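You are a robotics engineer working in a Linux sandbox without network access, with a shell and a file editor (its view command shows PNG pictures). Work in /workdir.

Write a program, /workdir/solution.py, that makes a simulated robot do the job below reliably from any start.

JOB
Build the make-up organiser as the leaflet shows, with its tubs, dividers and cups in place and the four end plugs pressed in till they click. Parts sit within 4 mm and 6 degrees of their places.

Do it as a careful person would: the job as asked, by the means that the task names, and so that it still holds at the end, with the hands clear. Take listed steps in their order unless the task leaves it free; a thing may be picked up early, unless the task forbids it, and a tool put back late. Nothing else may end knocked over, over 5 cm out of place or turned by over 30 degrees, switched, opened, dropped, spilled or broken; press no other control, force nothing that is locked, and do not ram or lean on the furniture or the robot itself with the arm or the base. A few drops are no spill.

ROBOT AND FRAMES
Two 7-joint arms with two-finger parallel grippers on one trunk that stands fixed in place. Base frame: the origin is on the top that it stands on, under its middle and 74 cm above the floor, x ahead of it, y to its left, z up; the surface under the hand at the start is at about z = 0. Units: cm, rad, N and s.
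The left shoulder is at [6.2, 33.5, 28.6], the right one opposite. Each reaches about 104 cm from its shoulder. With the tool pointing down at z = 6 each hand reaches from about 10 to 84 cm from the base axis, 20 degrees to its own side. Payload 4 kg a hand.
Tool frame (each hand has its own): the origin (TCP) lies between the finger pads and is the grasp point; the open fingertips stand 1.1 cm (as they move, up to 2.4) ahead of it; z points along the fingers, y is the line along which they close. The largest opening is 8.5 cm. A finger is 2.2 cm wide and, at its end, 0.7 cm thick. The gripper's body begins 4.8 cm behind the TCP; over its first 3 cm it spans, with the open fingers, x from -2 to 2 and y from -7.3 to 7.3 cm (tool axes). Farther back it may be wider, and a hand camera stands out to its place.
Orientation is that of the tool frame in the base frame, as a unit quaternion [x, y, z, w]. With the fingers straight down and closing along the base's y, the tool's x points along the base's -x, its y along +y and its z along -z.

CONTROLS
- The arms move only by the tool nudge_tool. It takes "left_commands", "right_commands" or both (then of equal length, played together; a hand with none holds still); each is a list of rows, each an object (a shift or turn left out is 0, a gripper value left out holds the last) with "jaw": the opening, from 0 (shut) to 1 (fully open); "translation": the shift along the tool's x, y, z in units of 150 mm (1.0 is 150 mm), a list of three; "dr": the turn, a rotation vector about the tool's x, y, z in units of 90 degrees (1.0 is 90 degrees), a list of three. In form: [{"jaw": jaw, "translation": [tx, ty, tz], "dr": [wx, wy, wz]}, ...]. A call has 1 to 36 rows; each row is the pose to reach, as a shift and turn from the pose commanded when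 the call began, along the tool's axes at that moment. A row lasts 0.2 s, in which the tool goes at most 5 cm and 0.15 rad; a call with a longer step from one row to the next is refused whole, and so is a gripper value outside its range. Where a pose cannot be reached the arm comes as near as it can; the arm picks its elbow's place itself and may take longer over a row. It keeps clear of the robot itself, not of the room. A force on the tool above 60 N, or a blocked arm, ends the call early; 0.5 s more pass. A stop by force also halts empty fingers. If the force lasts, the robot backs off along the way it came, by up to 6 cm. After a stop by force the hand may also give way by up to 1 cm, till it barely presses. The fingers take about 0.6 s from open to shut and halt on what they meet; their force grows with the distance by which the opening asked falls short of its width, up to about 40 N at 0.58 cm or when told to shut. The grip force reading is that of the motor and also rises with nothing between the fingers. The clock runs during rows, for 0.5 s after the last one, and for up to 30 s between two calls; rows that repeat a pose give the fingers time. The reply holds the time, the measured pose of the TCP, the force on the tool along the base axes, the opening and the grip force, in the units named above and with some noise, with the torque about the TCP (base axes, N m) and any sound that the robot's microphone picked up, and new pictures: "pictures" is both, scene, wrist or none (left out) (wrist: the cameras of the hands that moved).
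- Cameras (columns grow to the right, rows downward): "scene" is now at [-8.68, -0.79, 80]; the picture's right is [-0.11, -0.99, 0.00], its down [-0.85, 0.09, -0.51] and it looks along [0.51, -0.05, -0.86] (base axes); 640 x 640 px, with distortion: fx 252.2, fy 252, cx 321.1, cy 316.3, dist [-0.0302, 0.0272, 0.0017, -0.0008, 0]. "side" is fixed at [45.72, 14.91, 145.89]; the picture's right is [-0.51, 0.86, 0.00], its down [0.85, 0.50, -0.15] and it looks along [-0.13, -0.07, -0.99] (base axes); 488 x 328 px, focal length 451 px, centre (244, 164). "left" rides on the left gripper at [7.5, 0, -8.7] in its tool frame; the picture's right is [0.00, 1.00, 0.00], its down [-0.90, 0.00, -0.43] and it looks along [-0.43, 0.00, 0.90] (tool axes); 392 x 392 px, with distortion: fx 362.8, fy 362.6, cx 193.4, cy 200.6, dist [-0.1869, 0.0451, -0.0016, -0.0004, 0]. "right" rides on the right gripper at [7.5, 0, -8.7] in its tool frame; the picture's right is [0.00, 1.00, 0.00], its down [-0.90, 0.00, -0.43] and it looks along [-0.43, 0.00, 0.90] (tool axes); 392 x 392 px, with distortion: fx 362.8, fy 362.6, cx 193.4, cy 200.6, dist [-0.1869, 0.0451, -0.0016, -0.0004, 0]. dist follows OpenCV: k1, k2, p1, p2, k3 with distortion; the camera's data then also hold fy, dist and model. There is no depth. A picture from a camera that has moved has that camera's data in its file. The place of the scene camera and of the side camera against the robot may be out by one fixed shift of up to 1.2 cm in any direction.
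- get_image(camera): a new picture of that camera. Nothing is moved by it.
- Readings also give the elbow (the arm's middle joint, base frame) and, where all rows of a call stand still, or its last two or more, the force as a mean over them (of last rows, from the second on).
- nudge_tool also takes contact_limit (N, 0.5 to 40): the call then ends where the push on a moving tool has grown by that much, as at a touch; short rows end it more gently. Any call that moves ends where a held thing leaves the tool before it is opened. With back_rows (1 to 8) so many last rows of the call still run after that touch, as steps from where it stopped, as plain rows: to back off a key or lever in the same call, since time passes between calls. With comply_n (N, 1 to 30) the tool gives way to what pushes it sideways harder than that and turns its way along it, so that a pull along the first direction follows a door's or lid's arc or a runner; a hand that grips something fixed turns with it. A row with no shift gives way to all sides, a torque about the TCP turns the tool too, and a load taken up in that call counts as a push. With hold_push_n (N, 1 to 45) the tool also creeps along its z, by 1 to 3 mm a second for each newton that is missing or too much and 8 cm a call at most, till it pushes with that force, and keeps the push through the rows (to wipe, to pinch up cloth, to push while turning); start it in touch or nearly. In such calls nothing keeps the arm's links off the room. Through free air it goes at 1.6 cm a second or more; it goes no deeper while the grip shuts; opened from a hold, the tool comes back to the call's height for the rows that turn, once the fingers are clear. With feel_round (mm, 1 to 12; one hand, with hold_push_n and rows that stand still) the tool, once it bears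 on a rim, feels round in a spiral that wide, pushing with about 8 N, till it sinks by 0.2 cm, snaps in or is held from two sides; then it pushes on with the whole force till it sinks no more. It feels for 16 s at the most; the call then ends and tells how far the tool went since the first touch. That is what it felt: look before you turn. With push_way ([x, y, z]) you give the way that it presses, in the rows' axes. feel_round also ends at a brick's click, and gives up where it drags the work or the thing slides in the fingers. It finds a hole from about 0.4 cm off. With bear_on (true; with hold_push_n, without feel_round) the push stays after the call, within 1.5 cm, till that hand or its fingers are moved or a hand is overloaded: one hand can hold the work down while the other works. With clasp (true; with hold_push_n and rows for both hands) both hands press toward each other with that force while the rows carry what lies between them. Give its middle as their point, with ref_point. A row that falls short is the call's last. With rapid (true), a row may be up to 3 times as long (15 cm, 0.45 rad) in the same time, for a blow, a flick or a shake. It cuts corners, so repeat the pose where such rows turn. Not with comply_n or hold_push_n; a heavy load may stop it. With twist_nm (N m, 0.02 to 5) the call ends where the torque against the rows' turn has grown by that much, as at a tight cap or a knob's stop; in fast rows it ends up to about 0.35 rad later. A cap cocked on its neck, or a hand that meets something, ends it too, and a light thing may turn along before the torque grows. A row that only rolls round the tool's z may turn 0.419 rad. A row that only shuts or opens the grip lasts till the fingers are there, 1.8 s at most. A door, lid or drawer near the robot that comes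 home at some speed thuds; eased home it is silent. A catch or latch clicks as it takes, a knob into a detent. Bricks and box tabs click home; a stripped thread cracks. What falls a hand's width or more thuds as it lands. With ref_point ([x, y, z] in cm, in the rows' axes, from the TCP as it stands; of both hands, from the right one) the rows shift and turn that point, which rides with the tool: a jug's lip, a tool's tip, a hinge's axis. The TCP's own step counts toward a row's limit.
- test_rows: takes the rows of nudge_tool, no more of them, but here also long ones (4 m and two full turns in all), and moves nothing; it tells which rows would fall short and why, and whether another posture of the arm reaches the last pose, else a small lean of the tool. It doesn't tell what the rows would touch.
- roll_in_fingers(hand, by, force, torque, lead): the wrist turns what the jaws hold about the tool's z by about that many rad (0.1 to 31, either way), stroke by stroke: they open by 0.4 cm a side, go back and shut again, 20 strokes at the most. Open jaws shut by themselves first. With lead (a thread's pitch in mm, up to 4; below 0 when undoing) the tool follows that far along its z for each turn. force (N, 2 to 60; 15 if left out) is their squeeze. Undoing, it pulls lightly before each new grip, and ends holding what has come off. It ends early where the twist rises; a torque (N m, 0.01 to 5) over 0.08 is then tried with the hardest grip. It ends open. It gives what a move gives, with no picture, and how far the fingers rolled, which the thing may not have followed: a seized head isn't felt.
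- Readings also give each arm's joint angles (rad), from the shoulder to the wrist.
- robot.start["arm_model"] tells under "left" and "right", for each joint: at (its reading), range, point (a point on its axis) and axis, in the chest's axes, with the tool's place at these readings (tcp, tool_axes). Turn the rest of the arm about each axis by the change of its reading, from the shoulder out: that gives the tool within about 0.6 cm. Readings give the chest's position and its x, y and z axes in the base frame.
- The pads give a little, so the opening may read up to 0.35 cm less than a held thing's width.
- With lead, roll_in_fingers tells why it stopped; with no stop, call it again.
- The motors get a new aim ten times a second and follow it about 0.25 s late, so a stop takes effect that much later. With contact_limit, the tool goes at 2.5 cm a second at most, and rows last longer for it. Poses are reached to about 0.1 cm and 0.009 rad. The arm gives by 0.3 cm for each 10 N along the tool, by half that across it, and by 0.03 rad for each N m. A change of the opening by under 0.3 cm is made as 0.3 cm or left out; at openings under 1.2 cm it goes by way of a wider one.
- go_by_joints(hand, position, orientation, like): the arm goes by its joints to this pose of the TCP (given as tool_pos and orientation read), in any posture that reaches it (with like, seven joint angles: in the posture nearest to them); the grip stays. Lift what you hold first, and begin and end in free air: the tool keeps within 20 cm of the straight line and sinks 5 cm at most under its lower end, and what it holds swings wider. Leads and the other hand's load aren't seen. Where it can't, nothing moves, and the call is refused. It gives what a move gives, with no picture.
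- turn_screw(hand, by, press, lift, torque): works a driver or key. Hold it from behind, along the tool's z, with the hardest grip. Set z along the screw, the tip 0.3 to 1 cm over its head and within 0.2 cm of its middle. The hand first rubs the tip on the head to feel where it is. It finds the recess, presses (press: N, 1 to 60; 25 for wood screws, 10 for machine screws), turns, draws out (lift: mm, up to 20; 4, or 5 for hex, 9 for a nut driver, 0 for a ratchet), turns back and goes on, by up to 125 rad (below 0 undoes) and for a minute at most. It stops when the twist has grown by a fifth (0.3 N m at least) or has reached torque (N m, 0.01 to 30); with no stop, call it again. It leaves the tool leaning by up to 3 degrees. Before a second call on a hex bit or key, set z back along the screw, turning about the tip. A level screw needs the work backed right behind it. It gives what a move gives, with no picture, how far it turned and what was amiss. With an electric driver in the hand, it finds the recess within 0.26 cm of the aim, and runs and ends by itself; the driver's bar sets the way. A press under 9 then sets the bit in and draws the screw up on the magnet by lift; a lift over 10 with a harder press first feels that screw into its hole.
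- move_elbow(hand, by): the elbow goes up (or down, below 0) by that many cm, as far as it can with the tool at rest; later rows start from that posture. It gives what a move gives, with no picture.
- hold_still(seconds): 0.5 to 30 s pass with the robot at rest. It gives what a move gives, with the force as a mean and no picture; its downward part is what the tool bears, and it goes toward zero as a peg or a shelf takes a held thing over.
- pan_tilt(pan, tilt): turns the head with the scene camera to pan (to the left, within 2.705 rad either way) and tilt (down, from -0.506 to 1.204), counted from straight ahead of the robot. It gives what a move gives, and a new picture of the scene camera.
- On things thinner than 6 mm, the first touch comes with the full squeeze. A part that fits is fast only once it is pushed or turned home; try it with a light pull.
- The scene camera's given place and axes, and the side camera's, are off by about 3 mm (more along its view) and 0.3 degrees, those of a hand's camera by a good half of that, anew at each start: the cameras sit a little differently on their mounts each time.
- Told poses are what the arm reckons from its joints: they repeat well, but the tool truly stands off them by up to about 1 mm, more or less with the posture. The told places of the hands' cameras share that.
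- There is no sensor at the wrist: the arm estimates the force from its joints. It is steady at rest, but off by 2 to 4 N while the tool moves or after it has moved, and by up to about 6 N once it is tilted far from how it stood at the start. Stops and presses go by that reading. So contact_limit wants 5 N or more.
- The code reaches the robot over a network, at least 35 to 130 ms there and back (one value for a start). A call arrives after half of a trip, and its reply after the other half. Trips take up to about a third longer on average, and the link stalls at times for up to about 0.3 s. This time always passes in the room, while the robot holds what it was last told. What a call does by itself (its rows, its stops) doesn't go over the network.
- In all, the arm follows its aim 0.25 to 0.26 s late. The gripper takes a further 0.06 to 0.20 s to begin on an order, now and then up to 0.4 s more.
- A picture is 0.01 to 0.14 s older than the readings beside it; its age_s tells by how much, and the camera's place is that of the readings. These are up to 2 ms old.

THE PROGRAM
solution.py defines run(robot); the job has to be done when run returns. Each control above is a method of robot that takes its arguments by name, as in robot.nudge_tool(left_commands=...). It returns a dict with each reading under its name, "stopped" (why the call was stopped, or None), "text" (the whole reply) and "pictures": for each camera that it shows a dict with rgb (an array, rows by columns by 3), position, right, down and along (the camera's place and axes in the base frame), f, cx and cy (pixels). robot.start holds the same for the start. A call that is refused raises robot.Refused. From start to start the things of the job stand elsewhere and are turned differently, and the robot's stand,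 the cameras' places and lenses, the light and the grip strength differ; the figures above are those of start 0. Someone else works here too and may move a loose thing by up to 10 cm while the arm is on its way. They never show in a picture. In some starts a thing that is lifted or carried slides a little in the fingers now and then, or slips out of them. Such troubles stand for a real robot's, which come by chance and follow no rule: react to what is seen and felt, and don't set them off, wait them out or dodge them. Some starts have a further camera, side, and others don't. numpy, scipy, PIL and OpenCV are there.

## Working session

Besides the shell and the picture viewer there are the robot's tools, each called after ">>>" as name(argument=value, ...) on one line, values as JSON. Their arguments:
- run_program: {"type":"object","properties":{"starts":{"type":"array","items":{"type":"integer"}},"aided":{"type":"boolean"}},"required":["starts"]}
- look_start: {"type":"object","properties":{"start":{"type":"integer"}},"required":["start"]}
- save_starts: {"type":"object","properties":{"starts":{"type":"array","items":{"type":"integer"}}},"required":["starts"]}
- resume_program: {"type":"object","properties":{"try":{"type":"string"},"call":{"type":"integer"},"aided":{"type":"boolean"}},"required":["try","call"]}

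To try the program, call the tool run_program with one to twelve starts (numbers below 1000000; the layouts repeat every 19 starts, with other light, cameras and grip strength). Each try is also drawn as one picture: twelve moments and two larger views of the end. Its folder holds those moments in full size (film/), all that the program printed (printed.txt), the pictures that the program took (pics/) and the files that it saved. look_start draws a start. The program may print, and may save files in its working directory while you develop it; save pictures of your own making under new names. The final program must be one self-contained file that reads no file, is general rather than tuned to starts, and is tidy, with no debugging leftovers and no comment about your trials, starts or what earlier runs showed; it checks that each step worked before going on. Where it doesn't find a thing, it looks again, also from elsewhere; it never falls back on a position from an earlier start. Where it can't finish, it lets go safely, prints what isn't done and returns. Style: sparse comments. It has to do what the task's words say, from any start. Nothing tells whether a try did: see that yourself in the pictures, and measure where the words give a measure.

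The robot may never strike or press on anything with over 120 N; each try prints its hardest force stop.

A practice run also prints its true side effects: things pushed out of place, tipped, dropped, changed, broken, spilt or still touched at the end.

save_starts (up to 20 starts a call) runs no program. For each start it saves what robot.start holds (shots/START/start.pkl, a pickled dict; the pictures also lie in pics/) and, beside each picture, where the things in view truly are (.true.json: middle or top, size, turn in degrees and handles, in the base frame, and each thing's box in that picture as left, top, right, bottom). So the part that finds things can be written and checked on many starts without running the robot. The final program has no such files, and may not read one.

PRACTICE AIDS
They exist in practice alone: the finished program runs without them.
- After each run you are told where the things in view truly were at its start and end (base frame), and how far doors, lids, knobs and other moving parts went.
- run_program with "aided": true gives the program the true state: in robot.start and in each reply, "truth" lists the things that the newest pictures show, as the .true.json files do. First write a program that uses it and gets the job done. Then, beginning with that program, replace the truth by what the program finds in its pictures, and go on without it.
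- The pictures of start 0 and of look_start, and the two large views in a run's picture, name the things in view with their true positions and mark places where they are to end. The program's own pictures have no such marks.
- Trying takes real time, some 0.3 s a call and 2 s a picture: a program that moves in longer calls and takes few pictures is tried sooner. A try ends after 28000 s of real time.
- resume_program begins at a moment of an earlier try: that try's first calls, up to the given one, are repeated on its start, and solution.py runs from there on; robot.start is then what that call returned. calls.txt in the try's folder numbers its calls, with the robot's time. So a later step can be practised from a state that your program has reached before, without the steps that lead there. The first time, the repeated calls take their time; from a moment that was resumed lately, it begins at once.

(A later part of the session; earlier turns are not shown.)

```bash
cd /workdir && sed -n 1,330p src/e_task.py
```

```text
# ---------------------------------------------------------------- the leaflet, and how parts are held

def pair(x, z):
    return [(x, 0, z), (-x, 0, z)]


def corners_at(z):
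    return [(x, y, z) for x, y in SOCKETS]


# kind, what it goes on, its places there, how deep it enters
STEPS = [("tub", "base", pair(4.09, 0.8), 0.5),
         ("post", "base", corners_at(0.8), 1.8),
         ("grooved shelf", "base", [(0, 0, 7.9)], 1.4),
         ("divider", "grooved shelf", pair(3.4, 1.8), 1.6),
         ("post", "grooved shelf", corners_at(1.8), 1.6),
         ("ringed shelf", "grooved shelf", [(0, 0, 8.9)], 1.4),
         ("plug", "ringed shelf", corners_at(2.2), 1.2),
         ("cup", "ringed shelf", pair(4.2, 1.8), 0.8)]

ALL_ROUND, ALONG_X, ALONG_Y = range(0, 360, 15), (0, 180), (90, 270)
RIM = (0.3, 1.45, [((0, s * 6.35, 3.4), ALONG_X) for s in SIGNS])
# width between the fingers, how far they reach below the top, and the points on the top with the tool's headings
HOLDS = {"post": (1.6, 2.8, [((0, 0, 8.5), ALL_ROUND)]),
         "plug": (2.5, 1.15, [((0, 0, 2.5), ALL_ROUND)]),
         "cup": (5.0, 2.6, [((0, 0, 6), ALL_ROUND)]),
         "tub": (0.25, 2.2, [((0, s * 4.37, 4), ALONG_X) for s in SIGNS] + [((s * 3.47, 0, 4), ALONG_Y) for s in SIGNS]),
         "divider": (0.36, 2.0, [((0, y, 4.2), ALONG_Y) for y in (0, 2, -2, 3.5, -3.5)]),
         "grooved shelf": RIM, "ringed shelf": RIM}
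TILTS, STEEP_TILTS = (np.array(tilts) * DEG for tilts in ((0, 15, -15, 25, -25, 35, -35), (45, -45, 60, -60, 75, -75, 90, -90)))
FINGER_HALF, PLAY, DIVIDER_HEIGHT = 1.1, 1.3, 4.2
BACK_OFF = pose((0, 0, -13))


def flip(kind):
    """Turns a part over about its middle."""
    return pose(SHAPES[kind].middle) @ DOWN @ pose(-SHAPES[kind].middle)


def grasps(kind):
    """Groups of tool poses in the part's frame, each with a handicap; the steep ones are for parts that lie."""
    width, depth, sites = HOLDS[kind]

    def group(tilt, depth):
        sin, cos = abs(np.sin(tilt)), np.cos(tilt)
        if abs(tilt) < 40 * DEG:
            across, down = (depth / 2 - 0.9 * sin) * sin / cos, depth - 0.9 * sin
        else:
            across, down = min(width / 2 - 0.2, 1.3) - FINGER_HALF * cos, depth - FINGER_HALF * sin
        tool = pointing((np.sign(tilt) * across, 0, -down), 0, tilt) @ pose((0, 0, -fingertip(width)))
        return np.array([pose(top) @ spin(heading * DEG) @ tool for top, headings in sites for heading in headings])

    off_centre = np.array([0.15 * np.hypot(*top[:2]) for top, headings in sites for _ in headings])
    for tilt in np.r_[TILTS, STEEP_TILTS] if kind in ROUND else TILTS:
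        by_corner = 40 * DEG < abs(tilt) < 50 * DEG
        yield off_centre + 0.5 * (tilt < 0) + by_corner * (3 if kind == "plug" else 0.5), group(tilt, depth)
        if kind in ROUND:
            yield 1 + by_corner, flip(kind) @ group(tilt, 2.3 if kind == "plug" else depth)


def edgewise(end):
    """The tool pose that takes a lying divider edge to edge, near one end."""
    tips = pointing((0, 4.3 * end, -0.16), -end * np.pi / 2)
    return pose(SHAPES["divider"].middle) @ lean(-np.pi / 2) @ tips @ pose((0, 0, -fingertip(DIVIDER_HEIGHT)))


def facewise(end):
    """The tool pose that takes it over by its faces."""
    return pointing((0, -1.2 * end, 2.2), end * np.pi / 2) @ pose((0, 0, -fingertip(HOLDS["divider"][0])))


def corner_first(seat):
    """Poses by which a tub dips one corner into its frame, is drawn into that corner and is set down."""
    out = np.array([-np.sign(seat.place[0, 3]), 1, 0])
    corner = out * (3.6, 4.5, 0)
    tipped = pose(turn=(-5 * DEG * out[1], 6 * DEG * out[0], 0))
    stages = ((-0.3, 1.0, tipped), (-0.3, 0.17, tipped), (0.24, 0.17, tipped), (0.2, 0.12, pose()), (0.2, -0.4, pose()))
    return [seat.pose @ pose(corner + along * out + (0, 0, up)) @ turn @ pose(-corner) for along, up, turn in stages]


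def turns(kind):
    """The turns after which a part looks the same."""
    spins = [spin(angle * DEG) for angle in (ALL_ROUND if kind in ROUND else ALONG_X)]
    return np.array(spins + [T @ flip(kind) for T in spins if kind == "post"])


def strain(tools, arm, terrain, points):
    """Per tool pose, how awkward it is for the joints and how tight for the hand; inf where it won't do."""
    cost = np.where((abs(tools[:, 2, 1]) < 0.35) & (tools[:, 2, 2] < 0.05), 1.5 * np.arccos(-0.9999 * tools[:, 2, 2]) ** 2, np.inf)
    fine = np.isfinite(cost)
    if fine.any():
        room = np.minimum(joint_room(tools[fine], arm.side), joint_room(pose((0, 0, 8)) @ tools[fine], arm.side))
        cost[fine] += np.where(room > 0, 2 * ramp(room, 0.4, 0) ** 2, np.inf)
    fine = np.isfinite(cost)
    if fine.any():
        lift = terrain.lift(tools[fine], points)
        cost[fine] += np.where((lift[0] > 0) | (lift[-1] > TALL / 2), np.inf, np.array([3, 1, 0.3]) @ ramp(lift[1:], 0, 2))
    return cost


class Seat:
    """A place for a part, on a support or (with none) anywhere on the table."""

    def __init__(self, kind, place, support=None, depth=0):
        self.kind, self.place, self.support, self.depth = kind, place, support, depth

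    @property
    def pose(self):
        return self.support.pose @ self.place if self.support else self.place

    def holds(self, part):
        """Whether a measured part sits here; a plug may still have to be pressed in."""
        shift = apply(inverse(self.pose), part.middle) - part.shape.middle
        upright = abs(part.pose[2, 2]) if part.kind == "post" else part.pose[2, 2]
        proud = 0.85 if part.kind == "plug" else 0.2
        return part.score > LIKELY and np.hypot(*shift[:2]) < 0.35 and -0.3 < shift[2] < proud and upright > np.cos(5 * DEG)


# ---------------------------------------------------------------- the work

# where the cameras look from: x, y (on the arm's side), the tool's heading (toward that side) and tilt
SURVEY = [(x, y, -90, -25) for x, y in ((30, 41), (48, 42), (46, 23), (42, 5), (28, 5), (30, 23))]
WIDER_SURVEY = [(34, 48, 180, 0), (38, 28, 180, 0), (36, 8, 180, 0), (46, 4, 180, -10), (38, 14, -90, 0),
                (50, 30, -135, -25), (48, 44, 135, -10), (36, 42, 110, 0)]
MOST_TROUBLES, MOST_IN_A_ROW = 20, 6


class Builder:
    def __init__(self, robot):
        self.robot = robot
        self.arms = [Arm(robot, "left", 1), Arm(robot, "right", -1)]
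        self.scene = Scene()
        self.troubles = self.in_a_row = 0
        self.dice = np.random.default_rng(0)

    def other(self, arm):
        return self.arms[arm is self.arms[0]]

    def terrain(self, arm, but=None):
        return self.scene.terrain(self.other(arm), but)

    def reach(self, arm, target, gap=None, look=False):
        path = route(arm.aim, target, arm.side, self.terrain(arm), arm.points(max(arm.gap, gap or 0)), bool(arm.load))
        if path is None:
            raise Trouble(f"the {arm.name} arm finds no free way")
        return arm.go(path, gap, look)

    def park(self, arm):
        if distance(arm.aim, arm.home) > 1:
            self.reach(arm, arm.home)
        if arm.swivel > 0.3:
            arm.unwind(arm.home)

    def free_up(self, arm):
        """Gets the other arm out of the way, and this one's elbow back up if it has wandered."""
        self.park(self.other(arm))
        if arm.swivel > 0.7 and not arm.load:
            self.park(arm)

    def travel(self, arm, target, gap=None, look=False):
        self.park(self.other(arm))
        return self.reach(arm, target, gap, look)

    def wake(self, arms):
        """Brings arms home from any posture."""
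        for arm in arms:
            arm.move(raised(arm.aim, 37 - arm.aim[2, 3]))
        for arm in arms:
            arm.unwind(pointing((42, 33 * arm.side, 37), np.pi))
            arm.move(arm.home)

    # ------------------------------------------------------------ looking

    def glance(self, arm, target):
        """A list with the view from that pose, or none if it is out of reach."""
        self.free_up(arm)
        path = route(arm.aim, target, arm.side, self.terrain(arm), arm.points(OPEN), False)
        return [arm.go(path, OPEN, True)] if path and joint_room([target], arm.side)[0] > 0 else []

    def sweep(self, stations):
        return [view for arm in self.arms for x, y, heading, tilt in stations
                for view in self.glance(arm, pointing((x, y * arm.side, 35), arm.side * heading * DEG, tilt * DEG))]

    def viewpoint(self, arm, tool, part, terrain=None):
        """A pose turned much like the tool from which the camera sees the whole part."""
        size = np.ptp(part.shape.corners, axis=0).max()
        tilt = np.clip(-np.arcsin(tool[2, 0]), -35 * DEG, 35 * DEG)
        tool = pointing((0, 0, 0), heading_of(tool), tilt)
        aside = np.clip(-tilt, (10 + 0.5 * size) * DEG, 26 * DEG)
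        ray = tool[:3, :3] @ (-np.sin(aside), 0, np.cos(aside))
        start = pose(part.middle - apply(tool, MOUNT[:3, 3])) @ tool
        tools = np.array([pose(-reach * ray) @ start for reach in np.arange(14 + 0.7 * size, 45, 1.5)])
        clear = (terrain or self.terrain(arm)).lift(tools, arm.points(OPEN))[-1] < 0
        good = clear & (joint_room(tools, arm.side) > 0) & (tools[:, 2, 3] > 12.5)
        return tools[good.argmax()] if good.any() else None

    def look_at(self, arm, tool, part):
        self.free_up(arm)
        target = self.viewpoint(arm, tool, part)
        return self.travel(arm, raised(tool, 12) if target is None else target, OPEN, True)

    def look_round(self, part, count):
        """Near views of a part from different sides, those first that the organiser doesn't block."""
        arm = self.arms[int(part.middle[1] < 0)]
        terrain, views = self.terrain(arm), []
        tools = [self.viewpoint(arm, pointing((0, 0, 0), heading * DEG), part, terrain) for heading in range(0, 360, 30)]
        tools = [T for T in tools if T is not None]

        def merit(T):
            eye = apply(T, MOUNT[:3, 3])
            blocked = any(other.shape.hides(apply(inverse(other.pose), [part.middle]), apply(inverse(other.pose), eye), 0)[0]
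                          for other in self.scene.built if other is not part)
            return min([np.linalg.norm(eye - view.eye) for view in views] + [12]) - 0.2 * distance(T, part.pose) - 20 * blocked

        while tools and len(views) < count:
            views += self.glance(arm, tools.pop(np.argmax([merit(T) for T in tools])))
        return views

    def search(self, views):
        """Finds the missing parts, with more and more pictures while any is missing."""
        scene = self.scene

        def scan(views, platform=None):
            doubtful = scene.discover(views, platform) if views else []
            visited, most = [], 2 + sum(map(scene.missing, STOCK))
            for part in doubtful:
                if scene.is_new(part) and len(visited) < most and all(np.linalg.norm(part.middle - at) > 2 for at in visited):
                    visited.append(part.middle)
                    close = self.look_round(part, 3)
                    if close:
                        scene.discover(close, platform, part)
            return not any(map(scene.missing, STOCK))

        if scan(views):
            return
        if scene.built:
            near = self.look_round(scene.top, 4)
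            self.adopt_seated(near)
            shelves = [part for part in scene.loose if part.kind in FLOORS]
            if scan(near, scene.top) or scan(near) or any(scan(views, shelf) for shelf in shelves):
                return
        scan(self.sweep(WIDER_SURVEY))

    def adopt_seated(self, views):
        """Counts as built a missing part that is seen in its seat."""
        for seat in self.open_seats():
            part = self.measure_seated(seat, views)
            if self.scene.missing(seat.kind) and part.score > SURE and seat.holds(part):
                self.scene.built.append(Part(seat.kind, seat.pose))

    def survey(self):
        scene, views = self.scene, self.sweep(SURVEY)
        if not scene.built:
            for arm in self.arms:
                arm.camera.calibrate([view for view in views if view.camera is arm.camera])
            scene.learn_room(views)
        else:
            self.adopt_seated(views)
            scene.find_stack(views)
        scene.recheck(views)
        self.search(views)
        if not scene.built:
            raise Trouble("the base is not to be seen")
        scene.set_bounds()

    def locate(self, part, views, shift):
        seen = self.scene.examine(part.kind, part.pose, views, shift, but=part)
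        if seen.score < CLEAR:
            seen = self.scene.leaning(seen, views, 0.1, part)
        self.note("locate", (seen.pose - part.pose)[:3, 3], seen.pose[:3, 3], round(seen.score, 2))
        cover = self.scene.cover(part)
        if part.kind in FLOORS:  # seen from close by, black shines grey
            latest = fit(part.shape, seen.pose, views[-1:], (0.1, 0.1, 0.1, 0.01, 0.01, 0.01), cover=cover)[1]
        else:
            latest = painted(part.shape, seen.pose, views[-1:], cover)
        if min(seen.score, latest) < 0.37:
            self.scene.forget(part)
            raise Trouble(f"the {part.kind} isn't where it was")
        part.pose = seen.pose

    def check_grip(self, arm, view):
        """Measures how the part sits in the fingers, in which it may have slid down; tells whether it is held as planned."""
        frame = view.tool @ pose((0, 0, fingertip(arm.gap) - 0.8))
        fits = []
        for slid in (0, 0.35, 0.7, 1.05, 1.4):
            spread = (0.15, 0.15, 0.15 if slid else 0.06, 0.015, 0.015, 0.015)
            T, score = fit(arm.load.shape, raised(view.tool @ arm.grip, -slid), [view], spread, (0, 1), frame)
            fits.append((score - 0.04 * (slid > 0) - 0.02 * slid, T))
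        score, T = max(fits, key=lambda found: found[0])
        self.note("grip", np.array([found[0] for found in fits]), (T - view.tool @ arm.grip)[:3, 3])
        if score > 0.36:
            arm.grip = inverse(view.tool) @ T
        return score > (0.36 if arm.load.kind == "plug" else 0.22)

    def check_stack(self, view, support, shift):
        if self.scene.measure_stack([view], support, shift) < 0.35:
            raise Trouble("the organiser isn't where it was")

    def measure_seated(self, seat, views):
        shape, views = SHAPES[seat.kind], facing(views, SHAPES[seat.kind], seat.pose)
        cover = [(part.shape, part.pose) for part in self.scene.built if not seat.holds(part)]
        T, score = fit(shape, seat.pose, views, (0.2, 0.2, 0.9, 0.02, 0.02, 0.02), (0, 1, 2), cover=cover)
        return Part(seat.kind, T, score * min(1, painted(shape, T, views, cover) / 0.5))

    # ------------------------------------------------------------ planning

    def best_put(self, arm, grasp, seat, terrain, points):
        """The cost of seating a part that is so held, and the part's turn there."""
        costs = strain(seat.pose @ turns(seat.kind) @ grasp, arm, terrain, points)
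        return costs.min(), turns(seat.kind)[costs.argmin()]

    def easiest_seat(self, arm, seats):
        """The seat, by preference an upright one, and the turn with which the held part is best put down."""
        terrain, points = self.terrain(arm), hand_points(arm.gap + PLAY)
        puts = [self.best_put(arm, inverse(arm.grip), seat, terrain, points) for seat in seats]
        best = np.argmin([cost + 3 * (seat.pose[2, 2] < 0.9) for (cost, _), seat in zip(puts, seats)])
        return seats[best], puts[best][1]

    def best_picks(self, arm, parts, points):
        """For each way of holding such a part, the cost of the easiest pick, the part and the grasp."""
        picks = {}
        for part in parts:
            terrain = self.terrain(arm, part)
            crossing = 4 * ramp(-arm.side * part.middle[1], 0, 25)
            # posts that stand in the way of a divider go first
            later = 0.15 * min([distance(part.pose, other.pose) for other in self.scene.loose if other.kind == "divider"] + [12])
            for n, (handicap, group) in enumerate(grasps(part.kind)):
                costs = strain(part.pose @ group, arm, terrain, points) + handicap + crossing + later
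```

```bash
cd /workdir && sed -n 330,620p src/e_task.py
```

```text
                costs = strain(part.pose @ group, arm, terrain, points) + handicap + crossing + later
                for i, cost in enumerate(costs + self.in_a_row * self.dice.random(len(costs))):
                    way = n, 0 if part.kind in ROUND else i
                    if cost < picks.get(way, [np.inf])[0]:
                        picks[way] = cost, part, group[i]
        return picks.values()

    def jobs(self, parts, seats):
        """The ways to bring one of the parts to one of the seats, easiest first: arm, part, grasp, seat, turn."""
        options, points = [], hand_points(HOLDS[parts[0].kind][0] + PLAY)
        for arm in self.arms:
            terrain = self.terrain(arm, parts[0] if len(parts) == 1 else None)
            for (cost, part, grasp), seat in product(self.best_picks(arm, parts, points), seats):
                put, turn = self.best_put(arm, grasp, seat, terrain, points)
                options.append((cost + put + 0.3 * (distance(arm.aim, arm.home) < 1), arm, part, grasp, seat, turn))
        return [job for cost, *job in sorted(options, key=lambda option: option[0]) if cost < np.inf]

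    def best_meeting(self, giver):
        """Where both hands reach a divider that leans toward the taker, and the end that the giver holds there."""
        choices = [(pose((x, y, z), (0, 0, (swing - 90 * giver.side) * DEG)) @ lean(np.pi / 4), end)
                   for x, y, z, swing, end in product((26, 34, 42), (-14, 0, 14), (8, 14, 20, 26), (-30, 0, 30), SIGNS)]
        cost = np.array([0.1 * T[2, 3] for T, _ in choices])
        for arm, hold in ((giver, edgewise), (self.other(giver), facewise)):
            tools = np.array([T @ hold(end) for T, end in choices])
            room = np.minimum(joint_room(tools, arm.side), joint_room(tools @ BACK_OFF, arm.side))
            cost += 5 * ramp(room, 0.5, 0) ** 2 + 100 * (self.terrain(arm).lift(tools, hand_points(OPEN))[-1] > 0)
        return choices[cost.argmin()]

    def spare_seats(self, kind, rest):
        T = resting(kind, rest)
        radius = np.linalg.norm(apply(T, SHAPES[kind].corners)[:, :2], axis=1).max()
        headings = [0] if kind in ROUND and rest == UPRIGHT else range(0, 360, 45)
        return [Seat(kind, spot @ spin(heading * DEG) @ T) for spot in self.scene.free_spots(radius + 0.5) for heading in headings]

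    def open_seats(self):
        """The empty seats of the first step that isn't done."""
        for kind, on, places, depth in STEPS:
            support = next(part for part in self.scene.built if part.kind == on)
            seats = [Seat(kind, pose(place), support, depth) for place in places]
            seats = [seat for seat in seats if not any(part.kind == kind and seat.holds(part) for part in self.scene.built)]
            if seats:
                return seats
        return []

    # ------------------------------------------------------------ handling

    def pick(self, arm, part, grasp, width):
        views = [self.look_at(arm, part.pose @ grasp, part)]
        self.locate(part, views, 0.9)
        over = part.corners[:, 2].max() + 1.2 - apply(part.pose @ grasp, hand_points(width + PLAY))[:, 2].min()
        views.append(self.travel(arm, raised(part.pose @ grasp, over), width + PLAY, True))
        self.locate(part, views, 0.4)
        if not arm.feel(part.pose @ grasp, 0.45, 8) and distance(arm.at, part.pose @ grasp) > 0.3:
            raise Trouble(f"the fingers met something at the {part.kind}")
        arm.jaws(0)
        if abs(arm.gap - width + 0.05) > 0.25:
            arm.jaws(width + PLAY)
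            raise Trouble(f"the fingers missed the {part.kind}")
        self.scene.take(part)
        centred = pose((inverse(arm.at) @ part.pose @ grasp)[:3, 3] * (1, 0, 1))
        arm.load, arm.grip, arm.origin = part, centred @ inverse(grasp), part.pose
        arm.move(raised(arm.aim, 2.2), step=0.8)

    def align(self, arm, seat, turn):
        """Brings the part just over its seat, by what the camera sees of both; returns the tool's pose when seated."""
        for _ in range(3):
            hover = raised(seat.pose @ turn @ inverse(arm.grip), seat.depth + 1.2)
            far = distance(arm.aim, hover) > 3
            view = self.travel(arm, hover, look=True) if far else arm.move(hover, look=True, step=0.6)
            if not self.check_grip(arm, view) and seat.support:
                raise Trouble(f"the {seat.kind} sits askew in the fingers")
            if seat.support and "shelf" not in seat.kind:
                held = [(arm.load.shape, view.tool @ arm.grip)]
                self.scene.measure_stack([view], seat.support, 0.25 if seat.kind == "tub" else 0.6, cover=held)
            target = seat.pose @ turn @ inverse(arm.grip)
            if np.hypot(*(target - hover)[:2, 3]) < 0.35:
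                break
        return target

    def lower(self, arm, target, depth):
        entry = raised(target, min(depth + 0.4, arm.aim[2, 3] - target[2, 3]))
        arm.follow(between(arm.aim, entry, 0.25) + between(entry, raised(target, -0.5), 0.2), contact_limit=10 if depth else 5)

    def tuck(self, arm, seat, turn):
        tools = [arm.aim] + [T @ turn @ inverse(arm.grip) for T in corner_first(seat)]
        arm.follow([T for A, B in zip(tools, tools[1:]) for T in between(A, B, 0.22, 0.04)], contact_limit=10)

    def insert(self, arm, seat, turn):
        """Lowers the held part till it sits; where it stays on an edge, looks anew and then feels round."""
        for attempt in range(4):
            target = self.align(arm, seat, turn)
            if seat.kind == "tub":
                self.tuck(arm, seat, turn)
            else:
                self.lower(arm, target, seat.depth)
            for feel in ({}, {"feel_round": 3})[:1 + (attempt > 0 and seat.kind != "tub")]:
                arm.push(14 if feel else 10, **feel)
                self.note("pushed", (arm.at - target)[:3, 3])
                if arm.at[2, 3] - target[2, 3] < max(0.25, seat.depth - 0.55):
                    return
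            arm.rise(1.4)
        raise Trouble(f"the {seat.kind} doesn't go into its place")

    def let_go(self, arm):
        part, arm.load = arm.load, None
        arm.jaws(arm.gap + PLAY)
        over = part.corners[:, 2].max() + 0.8 - apply(arm.aim, arm.points())[:, 2].min()
        arm.rise(np.clip(over, 1, 6) + 0.5)

    def lay_down(self, arm, seat, turn):
        self.lower(arm, self.align(arm, seat, turn), 1.6 * len(holder(seat.kind, seat.pose)) * (seat.kind == "divider"))
        arm.load.pose = settled(seat.kind, seat.pose)
        self.scene.loose.append(arm.load)
        self.let_go(arm)

    def inspect(self, arm, seat, part):
        """Checks that a part is seen to sit in its seat, in doubt from several sides."""
        views = [self.look_at(arm, arm.aim, part)]
        for more in (0, 3):
            views += self.look_round(part, more)
            self.scene.measure_stack(views, part if part.kind in FLOORS else seat.support, 0.6)
            seen = self.measure_seated(seat, views)
            self.note("seated", apply(inverse(seat.pose), seen.middle) - part.shape.middle, round(seen.score, 2))
            if seat.holds(seen):
                return
        self.scene.built.remove(part)
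        raise Trouble(f"the {part.kind} doesn't sit in its place")

    def press(self, plug):
        """Presses a plug with the shut fingers, ever harder, till it clicks or is flush."""
        top = apply(plug.pose, (0, 0, 2.5))
        tools = np.array([pointing(top, heading * DEG, tilt) @ pose((-0.9 * np.sign(tilt), 0, -fingertip(0)))
                          for tilt in TILTS for heading in ALL_ROUND])
        costs = np.array([strain(pose((0, 0, 0.5)) @ tools, arm, self.terrain(arm, plug), hand_points(0))
                          + [4 * T[2, 0] ** 2 + 0.1 * np.linalg.norm(turn_of(inverse(arm.aim) @ T)) for T in tools]
                          + 2 * (distance(arm.aim, plug.pose) > 20) for arm in self.arms])
        which, best = np.unravel_index(costs.argmin(), costs.shape)
        arm, tool = self.arms[which], tools[best]
        self.travel(arm, raised(tool, 2.2), 0)
        arm.clicked = False
        arm.feel(raised(tool, -0.5), 0.25, 6)
        for force in (22, 34, 45):
            if not arm.clicked:
                arm.push(force)
        if not arm.clicked:
            arm.follow(between(arm.aim, raised(arm.aim, -0.25), 0.05))
        self.note("pressed", (arm.at - tool)[:3, 3], arm.clicked)
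        plug.clicked = arm.clicked or abs(arm.at[2, 3] - tool[2, 3]) < 0.2
        arm.rise(3.5)
        if not plug.clicked:
            self.scene.built.remove(plug)
            raise Trouble("the plug doesn't click")

    def seat_part(self, arm, seat, turn):
        part, arm.clicked = arm.load, False
        self.insert(arm, seat, turn)
        part.pose, part.clicked = seat.pose, arm.clicked
        self.scene.built.append(part)
        self.let_go(arm)
        self.inspect(arm, seat, part)

    def fit_part(self, arm, part, grasp, seat, turn):
        if part.kind == "tub" or part.kind in FLOORS or not -0.6 < (seat.pose @ turn @ grasp)[2, 0] < 0.1:
            self.check_stack(self.look_at(arm, seat.pose @ turn @ grasp, seat.support), seat.support, 0.8)
        self.pick(arm, part, grasp, HOLDS[part.kind][0])
        self.seat_part(arm, seat, turn)

    def pick_flat(self, parts):
        """Takes up a lying divider by its edges; returns the arm."""
        points, picks = hand_points(DIVIDER_HEIGHT + PLAY), list(product(self.arms, parts, SIGNS))
        costs = [strain(np.array([part.pose @ edgewise(end)]), arm, self.terrain(arm, part), points)[0]
                 + 4 * ramp(-arm.side * part.middle[1], 0, 25) + self.in_a_row * self.dice.random() for arm, part, end in picks]
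        if min(costs) == np.inf:
            raise Trouble("no divider can be taken up")
        arm, part, end = picks[np.argmin(costs)]
        self.pick(arm, part, edgewise(end), DIVIDER_HEIGHT)
        return arm

    def hand_over(self, giver):
        """Passes a divider from a hold by its edges to the other hand's hold by its faces; returns that arm."""
        taker, width = self.other(giver), HOLDS["divider"][0]
        place, end = self.best_meeting(giver)
        self.travel(giver, place @ edgewise(end))
        self.reach(taker, place @ facewise(end) @ BACK_OFF, width + 2)
        taker.move(place @ facewise(end) @ pose((0, 0, -3)), step=1.5)
        taker.feel(place @ facewise(end), 0.45, 8)
        taker.jaws(0)
        if abs(taker.gap - width) < 0.2:
            taker.load, taker.grip, taker.origin, giver.load = giver.load, inverse(facewise(end)), giver.origin, None
        idle = giver if taker.load else taker
        idle.jaws(idle.gap + 2)
        idle.move(idle.aim @ BACK_OFF, step=1.5)
        self.park(idle)
        if not taker.load:
            raise Trouble("the divider wasn't passed over")
        return taker

    def rearrange(self, parts, seats):
        """Lays a part that can't go straight to its seat so that it can, or else where there is more room."""
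        kind = parts[0].kind
        rests = (UPRIGHT, ON_SIDE, TOPPLING, ON_HEAD) if kind in ROUND else (UPRIGHT,)
        jobs = [job for rest in rests for job in self.jobs(parts, self.spare_seats(kind, rest))[:8]]
        self.in_a_row += 0.5
        if not jobs or self.in_a_row > MOST_IN_A_ROW:
            raise Trouble(f"no {kind} can be brought to its place")
        arm, part, grasp, spot, turn = next((job for job in jobs if self.jobs([Part(kind, job[3].pose)], seats)), jobs[0])
        self.pick(arm, part, grasp, HOLDS[kind][0])
        self.lay_down(arm, spot, turn)
        views = self.look_round(part, 3)
        if views:
            self.scene.forget(part)
            self.scene.discover(views, close_to=part)

    def advance(self, seats):
        """Fills one of the seats, or brings a part nearer to that."""
        kind = seats[0].kind
        parts = [part for part in self.scene.loose if part.kind == kind]
        if not parts:
            raise Trouble(f"no {kind} is to be found")
        jobs = self.jobs(parts, seats)
        if jobs:
            self.fit_part(*jobs[0])
        elif kind == "divider":
            arm = self.hand_over(self.pick_flat(parts))
            self.seat_part(arm, *self.easiest_seat(arm, seats))
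        else:
            return self.rearrange(parts, seats)
        self.in_a_row = 0

    def put_away(self, arm):
        """Sets down what the hand holds: where it came from, in an empty rack or on a free spot."""
        kind, scene = arm.load.kind, self.scene
        seats = [Seat(kind, arm.origin)]
        if kind == "divider":
            seats += [Seat(kind, T) for T in scene.racks if all(distance(T, part.pose) > 1 for part in scene.loose)]
        if kind in ROUND:
            seats = self.spare_seats(kind, UPRIGHT) + self.spare_seats(kind, ON_SIDE) or seats
        self.lay_down(arm, *self.easiest_seat(arm, seats))

    def recover(self):
        """Empties the hands and takes them home."""
        for arm in sorted(self.arms, key=lambda arm: -distance(arm.aim, arm.home)):
            try:
                if arm.load:
                    self.put_away(arm)
                self.park(arm)
            except Trouble:
                self.wake([arm])
                if arm.load:
                    raise

    def attempt(self, *steps):
        """Runs the steps; tells whether that went without trouble."""
        try:
            for step in steps:
                step()
            return True
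        except (Trouble, self.robot.Refused) as trouble:
            print(f"Trouble: {trouble}.")
            self.troubles, self.in_a_row = self.troubles + 1, self.in_a_row + 1
            return False

    def work(self):
        """Goes through the leaflet's remaining steps."""
        while True:
            for plug in [part for part in self.scene.built if part.kind == "plug" and not part.clicked]:
                self.press(plug)
            seats = self.open_seats()
            if not seats:
                return
            self.advance(seats)

    def build(self):
        self.attempt(lambda: self.wake(self.arms))
        while self.troubles < MOST_TROUBLES and self.in_a_row < MOST_IN_A_ROW:
            if self.attempt(self.recover, self.survey, self.work):
                break
        any(self.attempt(self.recover) for _ in range(3))


def run(robot):
    builder = Builder(robot)
    builder.build()
    done = [part.kind for part in builder.scene.built if part.kind != "plug" or part.clicked]
    todo = [f"{count - done.count(kind)} x {kind}" for kind, count in STOCK.items() if done.count(kind) < count]
    print("Not done: " + ", ".join(todo) if todo else "The organiser is built.")
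```

```bash
cd /workdir && cat devtail.py mk.py mc.py st.py ed.py lg.sh ev.sh ex3.py; ls runs; df -h /workdir | tail -1
```

```text
# ================================================================ dev only
import pickle, time, base64, zlib, traceback, sys, io
np.set_printoptions(precision=2, suppress=True, linewidth=200)
class Dev:
    calls = 0; views = 0; log = open('log.txt', 'w'); t0 = time.time(); robot = None
def say(*a):
    _print(*a, file=Dev.log, flush=True)
class Spy:
    def __init__(s, robot): s._r = robot; s.start = robot.start; s.Refused = robot.Refused
    def __getattr__(s, name):
        def f(**kw):
            Dev.calls += 1
            try: r = getattr(s._r, name)(**kw)
            except s._r.Refused as e:
                say('  #%d %s REFUSED %s' % (Dev.calls, name, e)); raise
            if name == 'get_image': return r
            h = kw.get('hand') or ('left' if 'left_commands' in kw else 'right')
            opts = {k: v for k, v in kw.items() if not k.endswith('commands') and k not in ('push_way', 'pictures', 'hand', 'position', 'orientation', 'like')}
            extra = {k: v for k, v in r.items() if not k.startswith('stopped in') and not k.startswith(('left', 'right', 'chest', 'head')) and k not in ('t', 'text', 'pictures', 'truth', 'hardest press of base, trunk or arm so far', 'stops so far') and v}
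            say('  #%d %.0f/%.0fs %s %s n%d %s at %s F %s gap %.2f q3 %.1f %s' % (Dev.calls, r['t'], time.time() - Dev.t0, name[:5], h[0], len(kw.get(h + '_commands', [])), opts or '', np.array(r[h + '_tool_pos']), np.array(r[h + '_ft_force']).round(0), r[h + '_finger_gap'], r[h + '_joint angles'][2], extra or ''))
            Dev.last = r
            return r
        return f
_view_init = View.__init__
def _vi(self, reply, hand, camera, *a):
    _view_init(self, reply, hand, camera, *a); self.n = Dev.calls
    p = dict(reply['pictures'][hand])
    pickle.dump((p, {k: v for k, v in reply.items() if k != 'pictures'}, hand, camera.mount, camera.cast), open('x%03d.pkl' % Dev.calls, 'wb'))
View.__init__ = _vi
_fit = fit
Dev.fits = []
def fit(shape, guess, views, spread, search=(), frame=None, cover=()):
    T, s = _fit(shape, guess, views, spread, search, frame, cover)
    who = sys._getframe(1).f_code.co_name
    if who not in ('settle', 'seat_by_fingers') and (who != 'check_grip' or spread[2] < .1):
        F = pose(apply(guess, shape.middle)) if frame is None else frame
        D = inverse(F) @ T @ inverse(guess) @ F
        say('    fit%d %s v%s d %s r %s s %.2f at %s' % (len(Dev.fits), who, [v.n for v in views], D[:3, 3], (turn_of(D) / DEG).round(1), s, T[:3, 3]))
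        Dev.fits.append(([v.n for v in views], dict(shape.__dict__), guess, T, [(dict(c.__dict__), U) for c, U in cover or []]))
    return T, s
def _note(self, *a):
    say('   ', *a)
Builder.note = _note
class Pick(pickle.Pickler):
    def persistent_id(s, o):
        if isinstance(o, Spy): return 'robot'
        if isinstance(o, type) and o.__name__ in globals() and globals()[o.__name__] is o and o.__name__ != 'Rotation': return 'class ' + o.__name__
        if isinstance(o, Shape):
            for k in SHAPES:
                if SHAPES[k] is o: return 'shape ' + k
        if isinstance(o, dict) and 'pictures' in o: return 'reply'
class Unpick(pickle.Unpickler):
    def persistent_load(s, i):
        return Dev.robot if i == 'robot' else Dev.robot.start if i == 'reply' else globals()[i[6:]] if i.startswith('class') else SHAPES[i[6:]]
def save_state(b):
    f = io.BytesIO(); Pick(f).dump(b); open('state%03d.bin' % Dev.calls, 'wb').write(zlib.compress(f.getvalue()))
_advance = Builder.advance
def _ad(self, seats):
    save_state(self); say('== %s after call %d' % (seats[0].kind, Dev.calls)); return _advance(self, seats)
Builder.advance = _ad
_recover = Builder.recover
def _re(self):
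    save_state(self); say('== recover after call %d' % Dev.calls); return _recover(self)
Builder.recover = _re
def tl(T): return round(np.sign(-T[2, 0]) * np.arccos(-T[2, 2] * .99999) / DEG)
def ps(p): return '%s%d%s%s' % (p.kind[:3], 100 * p.score, p.middle.round(1), '' if p.pose[2, 2] > .999 else '/%.0f' % (np.arccos(max(-1, p.pose[2, 2])) / DEG))
_pick = Builder.pick
def _pi(self, arm, part, G, w):
    say('   job', arm.name, ps(part), 'tilt', tl(part.pose @ G), 'in part', tl(G)); return _pick(self, arm, part, G, w)
Builder.pick = _pi
_discover = Scene.discover
def _di(self, views, platform=None, close_to=None):
    old = list(self.parts); r = _discover(self, views, platform, close_to); new = [p for p in self.parts if p not in old]
    say('   found v%s-%s on %s:' % (views[0].n if views else '', views[-1].n if views else '', platform and platform.kind), ' '.join(map(ps, new)) if len(new) < 9 else len(new), 'DOUBT', ' '.join(map(ps, r[:4])), 'MISSING', [k for k in STOCK if self.missing(k)]); return r
Scene.discover = _di
_call = Arm.call
Dev.errs = []
def _ca(self, path, gap=None, **o):
    a = self.aim; r = _call(self, path, gap, **o)
    Dev.errs.append((Dev.calls, self.name, a, path[-1], self.at, r, list(o), self.reply[self.name + '_joint angles'])); return r
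Arm.call = _ca
_print = print
def print(*a, **k):
    if k: return _print(*a, **k)
    say('!!', *a); _print('#%d' % Dev.calls, *a)
def resume(b):
    b.troubles = b.in_a_row = 0
    if not b.scene.built or globals().get('RESURVEY') or not b.attempt(b.work):
        while b.in_a_row < 3 and not b.attempt(b.recover, b.survey, b.work): pass
    b.attempt(b.recover); print('built', len(b.scene.built))
_run = run
def run(robot):
    Dev.robot = Spy(robot); Dev.t0 = time.time()
    try:
        if RESUME:
            Dev.calls = RESUME[0]
            b = Unpick(io.BytesIO(zlib.decompress(base64.b64decode(RESUME[1])))).load()
            for a in b.arms: a.read(Dev.robot.start); a.home = Arm(Dev.robot, a.name, a.side).home
            b.scene.__dict__.setdefault('racks', [])
            for p in b.scene.parts: p.__dict__.setdefault('clicked', p in b.scene.built)
            (globals().get('experiment') or resume)(b)
        else:
            _run(Dev.robot)
    except Exception:
        say(traceback.format_exc()); _print(traceback.format_exc()[-200:])
    pickle.dump(Dev.fits, open('fits.pkl', 'wb')); pickle.dump(Dev.errs, open('errs.pkl', 'wb'))
    print('calls', Dev.calls, 'real %.0f s' % (time.time() - Dev.t0))
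"""mk.py [final] | [RUN CALL [experiment.py]]"""
import sys,glob,base64
src=''.join(open(f).read() for f in sorted(glob.glob('/workdir/src/*.py')))
if sys.argv[1:]!=['final']:
    res=None
    if sys.argv[1:]: res=(int(sys.argv[2]),base64.b64encode(open('/workdir/runs/%s/state%03d.bin'%(sys.argv[1],int(sys.argv[2])),'rb').read()).decode())
    src+=open('/workdir/devtail.py').read()+'\nRESUME = %r\n'%(res,)
    if sys.argv[3:]: src+=open(sys.argv[3]).read()
compile(src,'solution.py','exec')
open('/workdir/solution.py','w').write(src)
from st import *
import time
def first(run,kind):
    return int(re.findall(r'== %s after call (\d+)'%kind,open(f'runs/{run}/log.txt').read())[-4 if kind=='post' else 0])
def cases(s,kind,N,seed=0):
    run='015_start%d'%s; b=state(run,first(run,kind)); b.in_a_row=0; sc=b.scene; rng=np.random.default_rng(s+seed)
    P=[q for q in sc.loose if q.kind==kind]; G=sc.ground.copy()
    k=0
    while k<N:
        src=P[rng.integers(len(P))]; a=rng.uniform(0,2*np.pi)
        if rng.random()<.5: xy=src.middle[:2]+rng.uniform(5,10)*np.array([np.cos(a),np.sin(a)])
        else: xy=src.middle[:2]+rng.uniform(0,.8)**2*(sc.built[0].middle[:2]-src.middle[:2])+rng.normal(0,2,2)
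        rest=RESTS[kind][rng.integers(len(RESTS[kind]))][0]
        T=sc.grounded(kind,pose((*xy,0),(0,0,rng.uniform(0,2*np.pi)))@resting(kind,rest)); p=Part(kind,settled(kind,T))
        loose=list(sc.loose); sc.ground=G.copy(); sc.forget(src)
        m=sc.plan.stamp(p.corners)>0
        busy=np.max([sc.plan.stamp(q.corners) for q in sc.parts],0)|(sc.ground>1)|(sc.behind_leaflet()>0)
        if not busy[m].any() and np.hypot(xy[0]-6,abs(xy[1])-33)>8 and xy[0]>6:
            sc.loose.append(p); k+=1; yield b,p
        sc.loose=loose
if __name__=='__main__':
    kind=sys.argv[1]; N=int(sys.argv[2]); bad=n=0
    for s in map(int,sys.argv[3:]):
        for b,p in cases(s,kind,N):
            pts=hand_points(HOLDS[kind][0]+PLAY); n+=1
            flat=kind=='divider' and p.pose[2,2]<.5
            if not any(np.isfinite(strain(np.array([p.pose@edgewise(e) for e in SIGNS]),a,b.terrain(a,p),hand_points(DIVIDER_HEIGHT+PLAY))).any() if flat else b.best_picks(a,[p],pts) for a in b.arms):
                bad+=1; base=b.scene.built[0]; l=apply(inverse(base.pose),p.middle); gap=np.hypot(max(abs(l[0])-11,0),max(abs(l[1])-6.5,0))
                print(s,ps(p)[6:],'stack %.1f'%gap,'shoulder %.0f'%np.hypot(p.middle[0]-6,abs(p.middle[1])-33),flush=True)
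    print(bad,'of',n)
"""offline access to saved states"""
from dev import *
import io,zlib
from vf import lv,fits,mk
class FakeRobot:
    Refused=KeyError
    start=pickle.load(open('/workdir/shots/0/start.pkl','rb'))
class Unpick(pickle.Unpickler):
    def persistent_load(s,i): return FakeRobot if i=='robot' else FakeRobot.start if i=='reply' else globals()[i[6:]] if i.startswith('class') else SHAPES[i[6:]]
def state(run,n):
    b=Unpick(io.BytesIO(zlib.decompress(open(f'runs/{run}/state{n:03d}.bin','rb').read()))).load()
    for a in b.arms: a.home=Arm(FakeRobot,a.name,a.side).home; a.swivel=0
    b.scene.__dict__.setdefault('racks',[])
    return b
def tl(T): return round(np.sign(-T[2, 0]) * np.arccos(-T[2, 2] * .99999) / DEG)
def vs(run,a,b): return [lv(run,n) for n in range(a,b+1) if os.path.exists(f'runs/{run}/x{n:03d}.pkl')]
def ps(p): return '%s%d%s%s' % (p.kind[:3], 100 * p.score, p.middle.round(1), '' if p.pose[2, 2] > .999 else '/%.0f' % (np.arccos(max(-1, p.pose[2, 2])) / DEG))
def crops(views,shape,T,half=45,z=4):
    out=[]
    for v in views:
        c=v.project(apply(T,shape.middle)); M=np.array([[z,0,z*(half-c[0])],[0,z,z*(half-c[1])]],float)
        im=cv2.warpAffine(v.rgb,M,(2*half*z,)*2,flags=cv2.INTER_CUBIC).clip(0,255).astype(np.uint8)
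        for q in outline(shape,T,v,(),np.eye(4))[0]: cv2.circle(im,tuple(np.round(M@[*q,1]).astype(int)),1,(0,0,255),-1)
        out.append(im)
    return np.hstack(out)
def sub(path, old, new):
    s=open(path).read(); assert s.count(old)==1,(path,old,s.count(old)); open(path,'w').write(s.replace(old,new))
def between(path, a, b, new):
    s=open(path).read(); i=s.index(a); j=s.index(b,i) if b else len(s); open(path,'w').write(s[:i]+new+s[j:])
A,B,C,D,E=('/workdir/src/'+f for f in('a_geom.py','b_vision.py','c_motion.py','d_scene.py','e_task.py'))
#!/bin/bash
# lg.sh RUN from to  (by call numbers)
awk -v a=$2 -v b=$3 '/^  #/{n=substr($1,2)+0} n>=a&&n<=b' /workdir/runs/$1/log.txt | sed -E 's/\{"(left|right) joints allow[^}]*\}//; s/, "(left|right) joints allow[^]]*\]//; s/the force on the tool changed by as much as was asked[^"]*/touch/; s/stopped in row/row/; s/ nudge//; s/,? ?.hardest press of base[^}]*//; s/\{\}//; s/.contact_limit.: /lim/; s/.stopped.: //; s/ \((left|right) hand\)//; s/\b0\./\./g; s/ +/ /g; s/\[ /[/g' | cut -c1-${4:-200}
#!/bin/bash
# events only
./lg.sh $1 ${2:-0} ${3:-9999} ${4:-190} | grep -E '^(!!|==| job| found| locate|.*stopped|.*left the)|seated \[|pushed|REFUSED'

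def experiment(b):
    b.attempt(lambda: b.advance(b.open_seats()))
002_start1
003_start0
004_start0
005_start0
006_start1
006_start2
006_start3
006_start4
006_start5
006_start6
006_start7
006_start8
006_start9
007_start10
007_start11
007_start12
007_start13
007_start14
007_start15
007_start16
007_start17
007_start18
008_start0
009_start0
010_start0
011_start0
011_start1
011_start2
012_start1
013_start1
014_start0
014_start10
014_start2
014_start3
014_start4
014_start5
014_start6
014_start7
014_start8
014_start9
015_start1
015_start11
015_start12
015_start13
015_start14
015_start15
015_start16
015_start17
015_start18
015_start7
016_start14
/dev/vda        252G  4.5G   77G   6% /
```

```bash
cd /workdir && ls runs/015_start7 | grep -v '^x' | tr '\n' ' '; echo; for s in 1 7 11 12 13 14 15 16 17 18; do echo "--- $s"; grep -E '^!!' runs/015_start$s/log.txt | cut -c1-110 | head -14; done
```

```text
calls.txt errs.pkl film film.png fits.pkl log.txt pics printed.txt solution.py state006.bin state025.bin state038.bin state051.bin state062.bin state074.bin state086.bin state098.bin state102.bin state117.bin state122.bin state136.bin state140.bin state154.bin state168.bin state179.bin state192.bin state203.bin state215.bin state227.bin state238.bin state250.bin state269.bin state284.bin state301.bin state315.bin state331.bin state347.bin state361.bin state376.bin state391.bin 
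--- 1
!! Trouble: the grooved shelf isn't where it was.
!! Trouble: the grooved shelf isn't where it was.
!! Trouble: the grooved shelf isn't where it was.
!! Trouble: the right arm was held up: out of reach.
!! Trouble: the left arm was held up: out of reach.
!! Trouble: the left arm was held up: out of reach.
!! Trouble: the left arm was held up: out of reach.
!! Trouble: the right arm was held up: out of reach.
!! The organiser is built.
!! calls 451 real 1948 s
--- 7
!! Trouble: the grooved shelf isn't where it was.
!! Trouble: the grooved shelf isn't where it was.
!! Trouble: the grooved shelf isn't where it was.
!! Trouble: the left arm was held up: out of reach.
!! Trouble: the left arm was held up: out of reach.
!! Trouble: the right arm was held up: out of reach.
!! Trouble: no plug can be brought to its place.
!! Trouble: no plug can be brought to its place.
!! Trouble: no plug can be brought to its place.
!! Trouble: no plug can be brought to its place.
!! Not done: 2 x cup, 1 x plug
!! calls 392 real 1740 s
--- 11
!! Trouble: the left arm was held up: out of reach.
!! Trouble: the right arm was held up: out of reach.
!! Trouble: the left arm was held up: out of reach.
!! Trouble: the right arm was held up: out of reach.
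!! The organiser is built.
!! calls 336 real 1555 s
--- 12
!! Trouble: the grooved shelf isn't where it was.
!! Trouble: the part slipped out of the fingers.
!! Trouble: the ringed shelf isn't where it was.
!! Trouble: the ringed shelf isn't where it was.
!! Trouble: the right arm was held up: out of reach.
!! Trouble: the left arm was held up: out of reach.
!! Trouble: the right arm was held up: out of reach.
!! Trouble: the left arm was held up: out of reach.
!! The organiser is built.
!! calls 435 real 1864 s
--- 13
!! Trouble: the right arm was held up: out of reach.
!! Trouble: the ringed shelf isn't where it was.
!! Trouble: the right arm was held up: out of reach.
!! Trouble: the left arm was held up: out of reach.
!! Trouble: the right arm was held up: out of reach.
!! Trouble: the part slipped out of the fingers.
!! Trouble: the left arm was held up: out of reach.
!! Trouble: the plug doesn't go into its place.
!! Trouble: the plug isn't where it was.
!! Trouble: the left arm was held up: out of reach.
!! Trouble: the right arm was held up: out of reach.
!! The organiser is built.
!! calls 572 real 2583 s
--- 14
!! Trouble: the part slipped out of the fingers.
!! Trouble: the grooved shelf isn't where it was.
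!! Trouble: the divider doesn't sit in its place.
!! Trouble: the part slipped out of the fingers.
!! Trouble: the left arm was held up: out of reach.
!! Trouble: the left arm was held up: out of reach.
!! Trouble: the plug doesn't sit in its place.
!! Trouble: the right arm was held up: out of reach.
!! Trouble: no plug can be brought to its place.
!! Trouble: no plug can be brought to its place.
!! Trouble: no plug can be brought to its place.
!! Trouble: no plug can be brought to its place.
!! Not done: 2 x cup, 1 x plug
!! calls 502 real 2250 s
--- 15
!! Trouble: the grooved shelf isn't where it was.
!! Trouble: the grooved shelf isn't where it was.
!! Trouble: the grooved shelf isn't where it was.
!! Trouble: the left arm was held up: out of reach.
!! Trouble: the plug isn't where it was.
!! Trouble: the right arm was held up: out of reach.
!! Trouble: the left arm was held up: out of reach.
!! Trouble: no plug can be brought to its place.
!! Trouble: no plug can be brought to its place.
!! Trouble: no plug can be brought to its place.
!! Trouble: no plug can be brought to its place.
!! Not done: 2 x cup, 1 x plug
!! calls 405 real 1700 s
--- 16
!! Trouble: the ringed shelf isn't where it was.
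!! Trouble: the right arm was held up: out of reach.
!! Trouble: the right arm was held up: out of reach.
!! Trouble: the left arm was held up: out of reach.
!! Trouble: the left arm was held up: out of reach.
!! The organiser is built.
!! calls 356 real 1585 s
--- 17
!! Trouble: the part slipped out of the fingers.
!! Trouble: the ringed shelf isn't where it was.
!! Trouble: the ringed shelf isn't where it was.
!! Trouble: the ringed shelf isn't where it was.
!! Trouble: the ringed shelf isn't where it was.
!! Trouble: the ringed shelf isn't where it was.
!! Trouble: the ringed shelf isn't where it was.
!! Not done: 1 x ringed shelf, 2 x cup, 4 x plug
!! calls 297 real 1349 s
--- 18
!! Trouble: the right arm was held up: out of reach.
!! Trouble: the right arm was held up: out of reach.
!! Trouble: the left arm was held up: out of reach.
!! The organiser is built.
!! calls 335 real 1568 s
```

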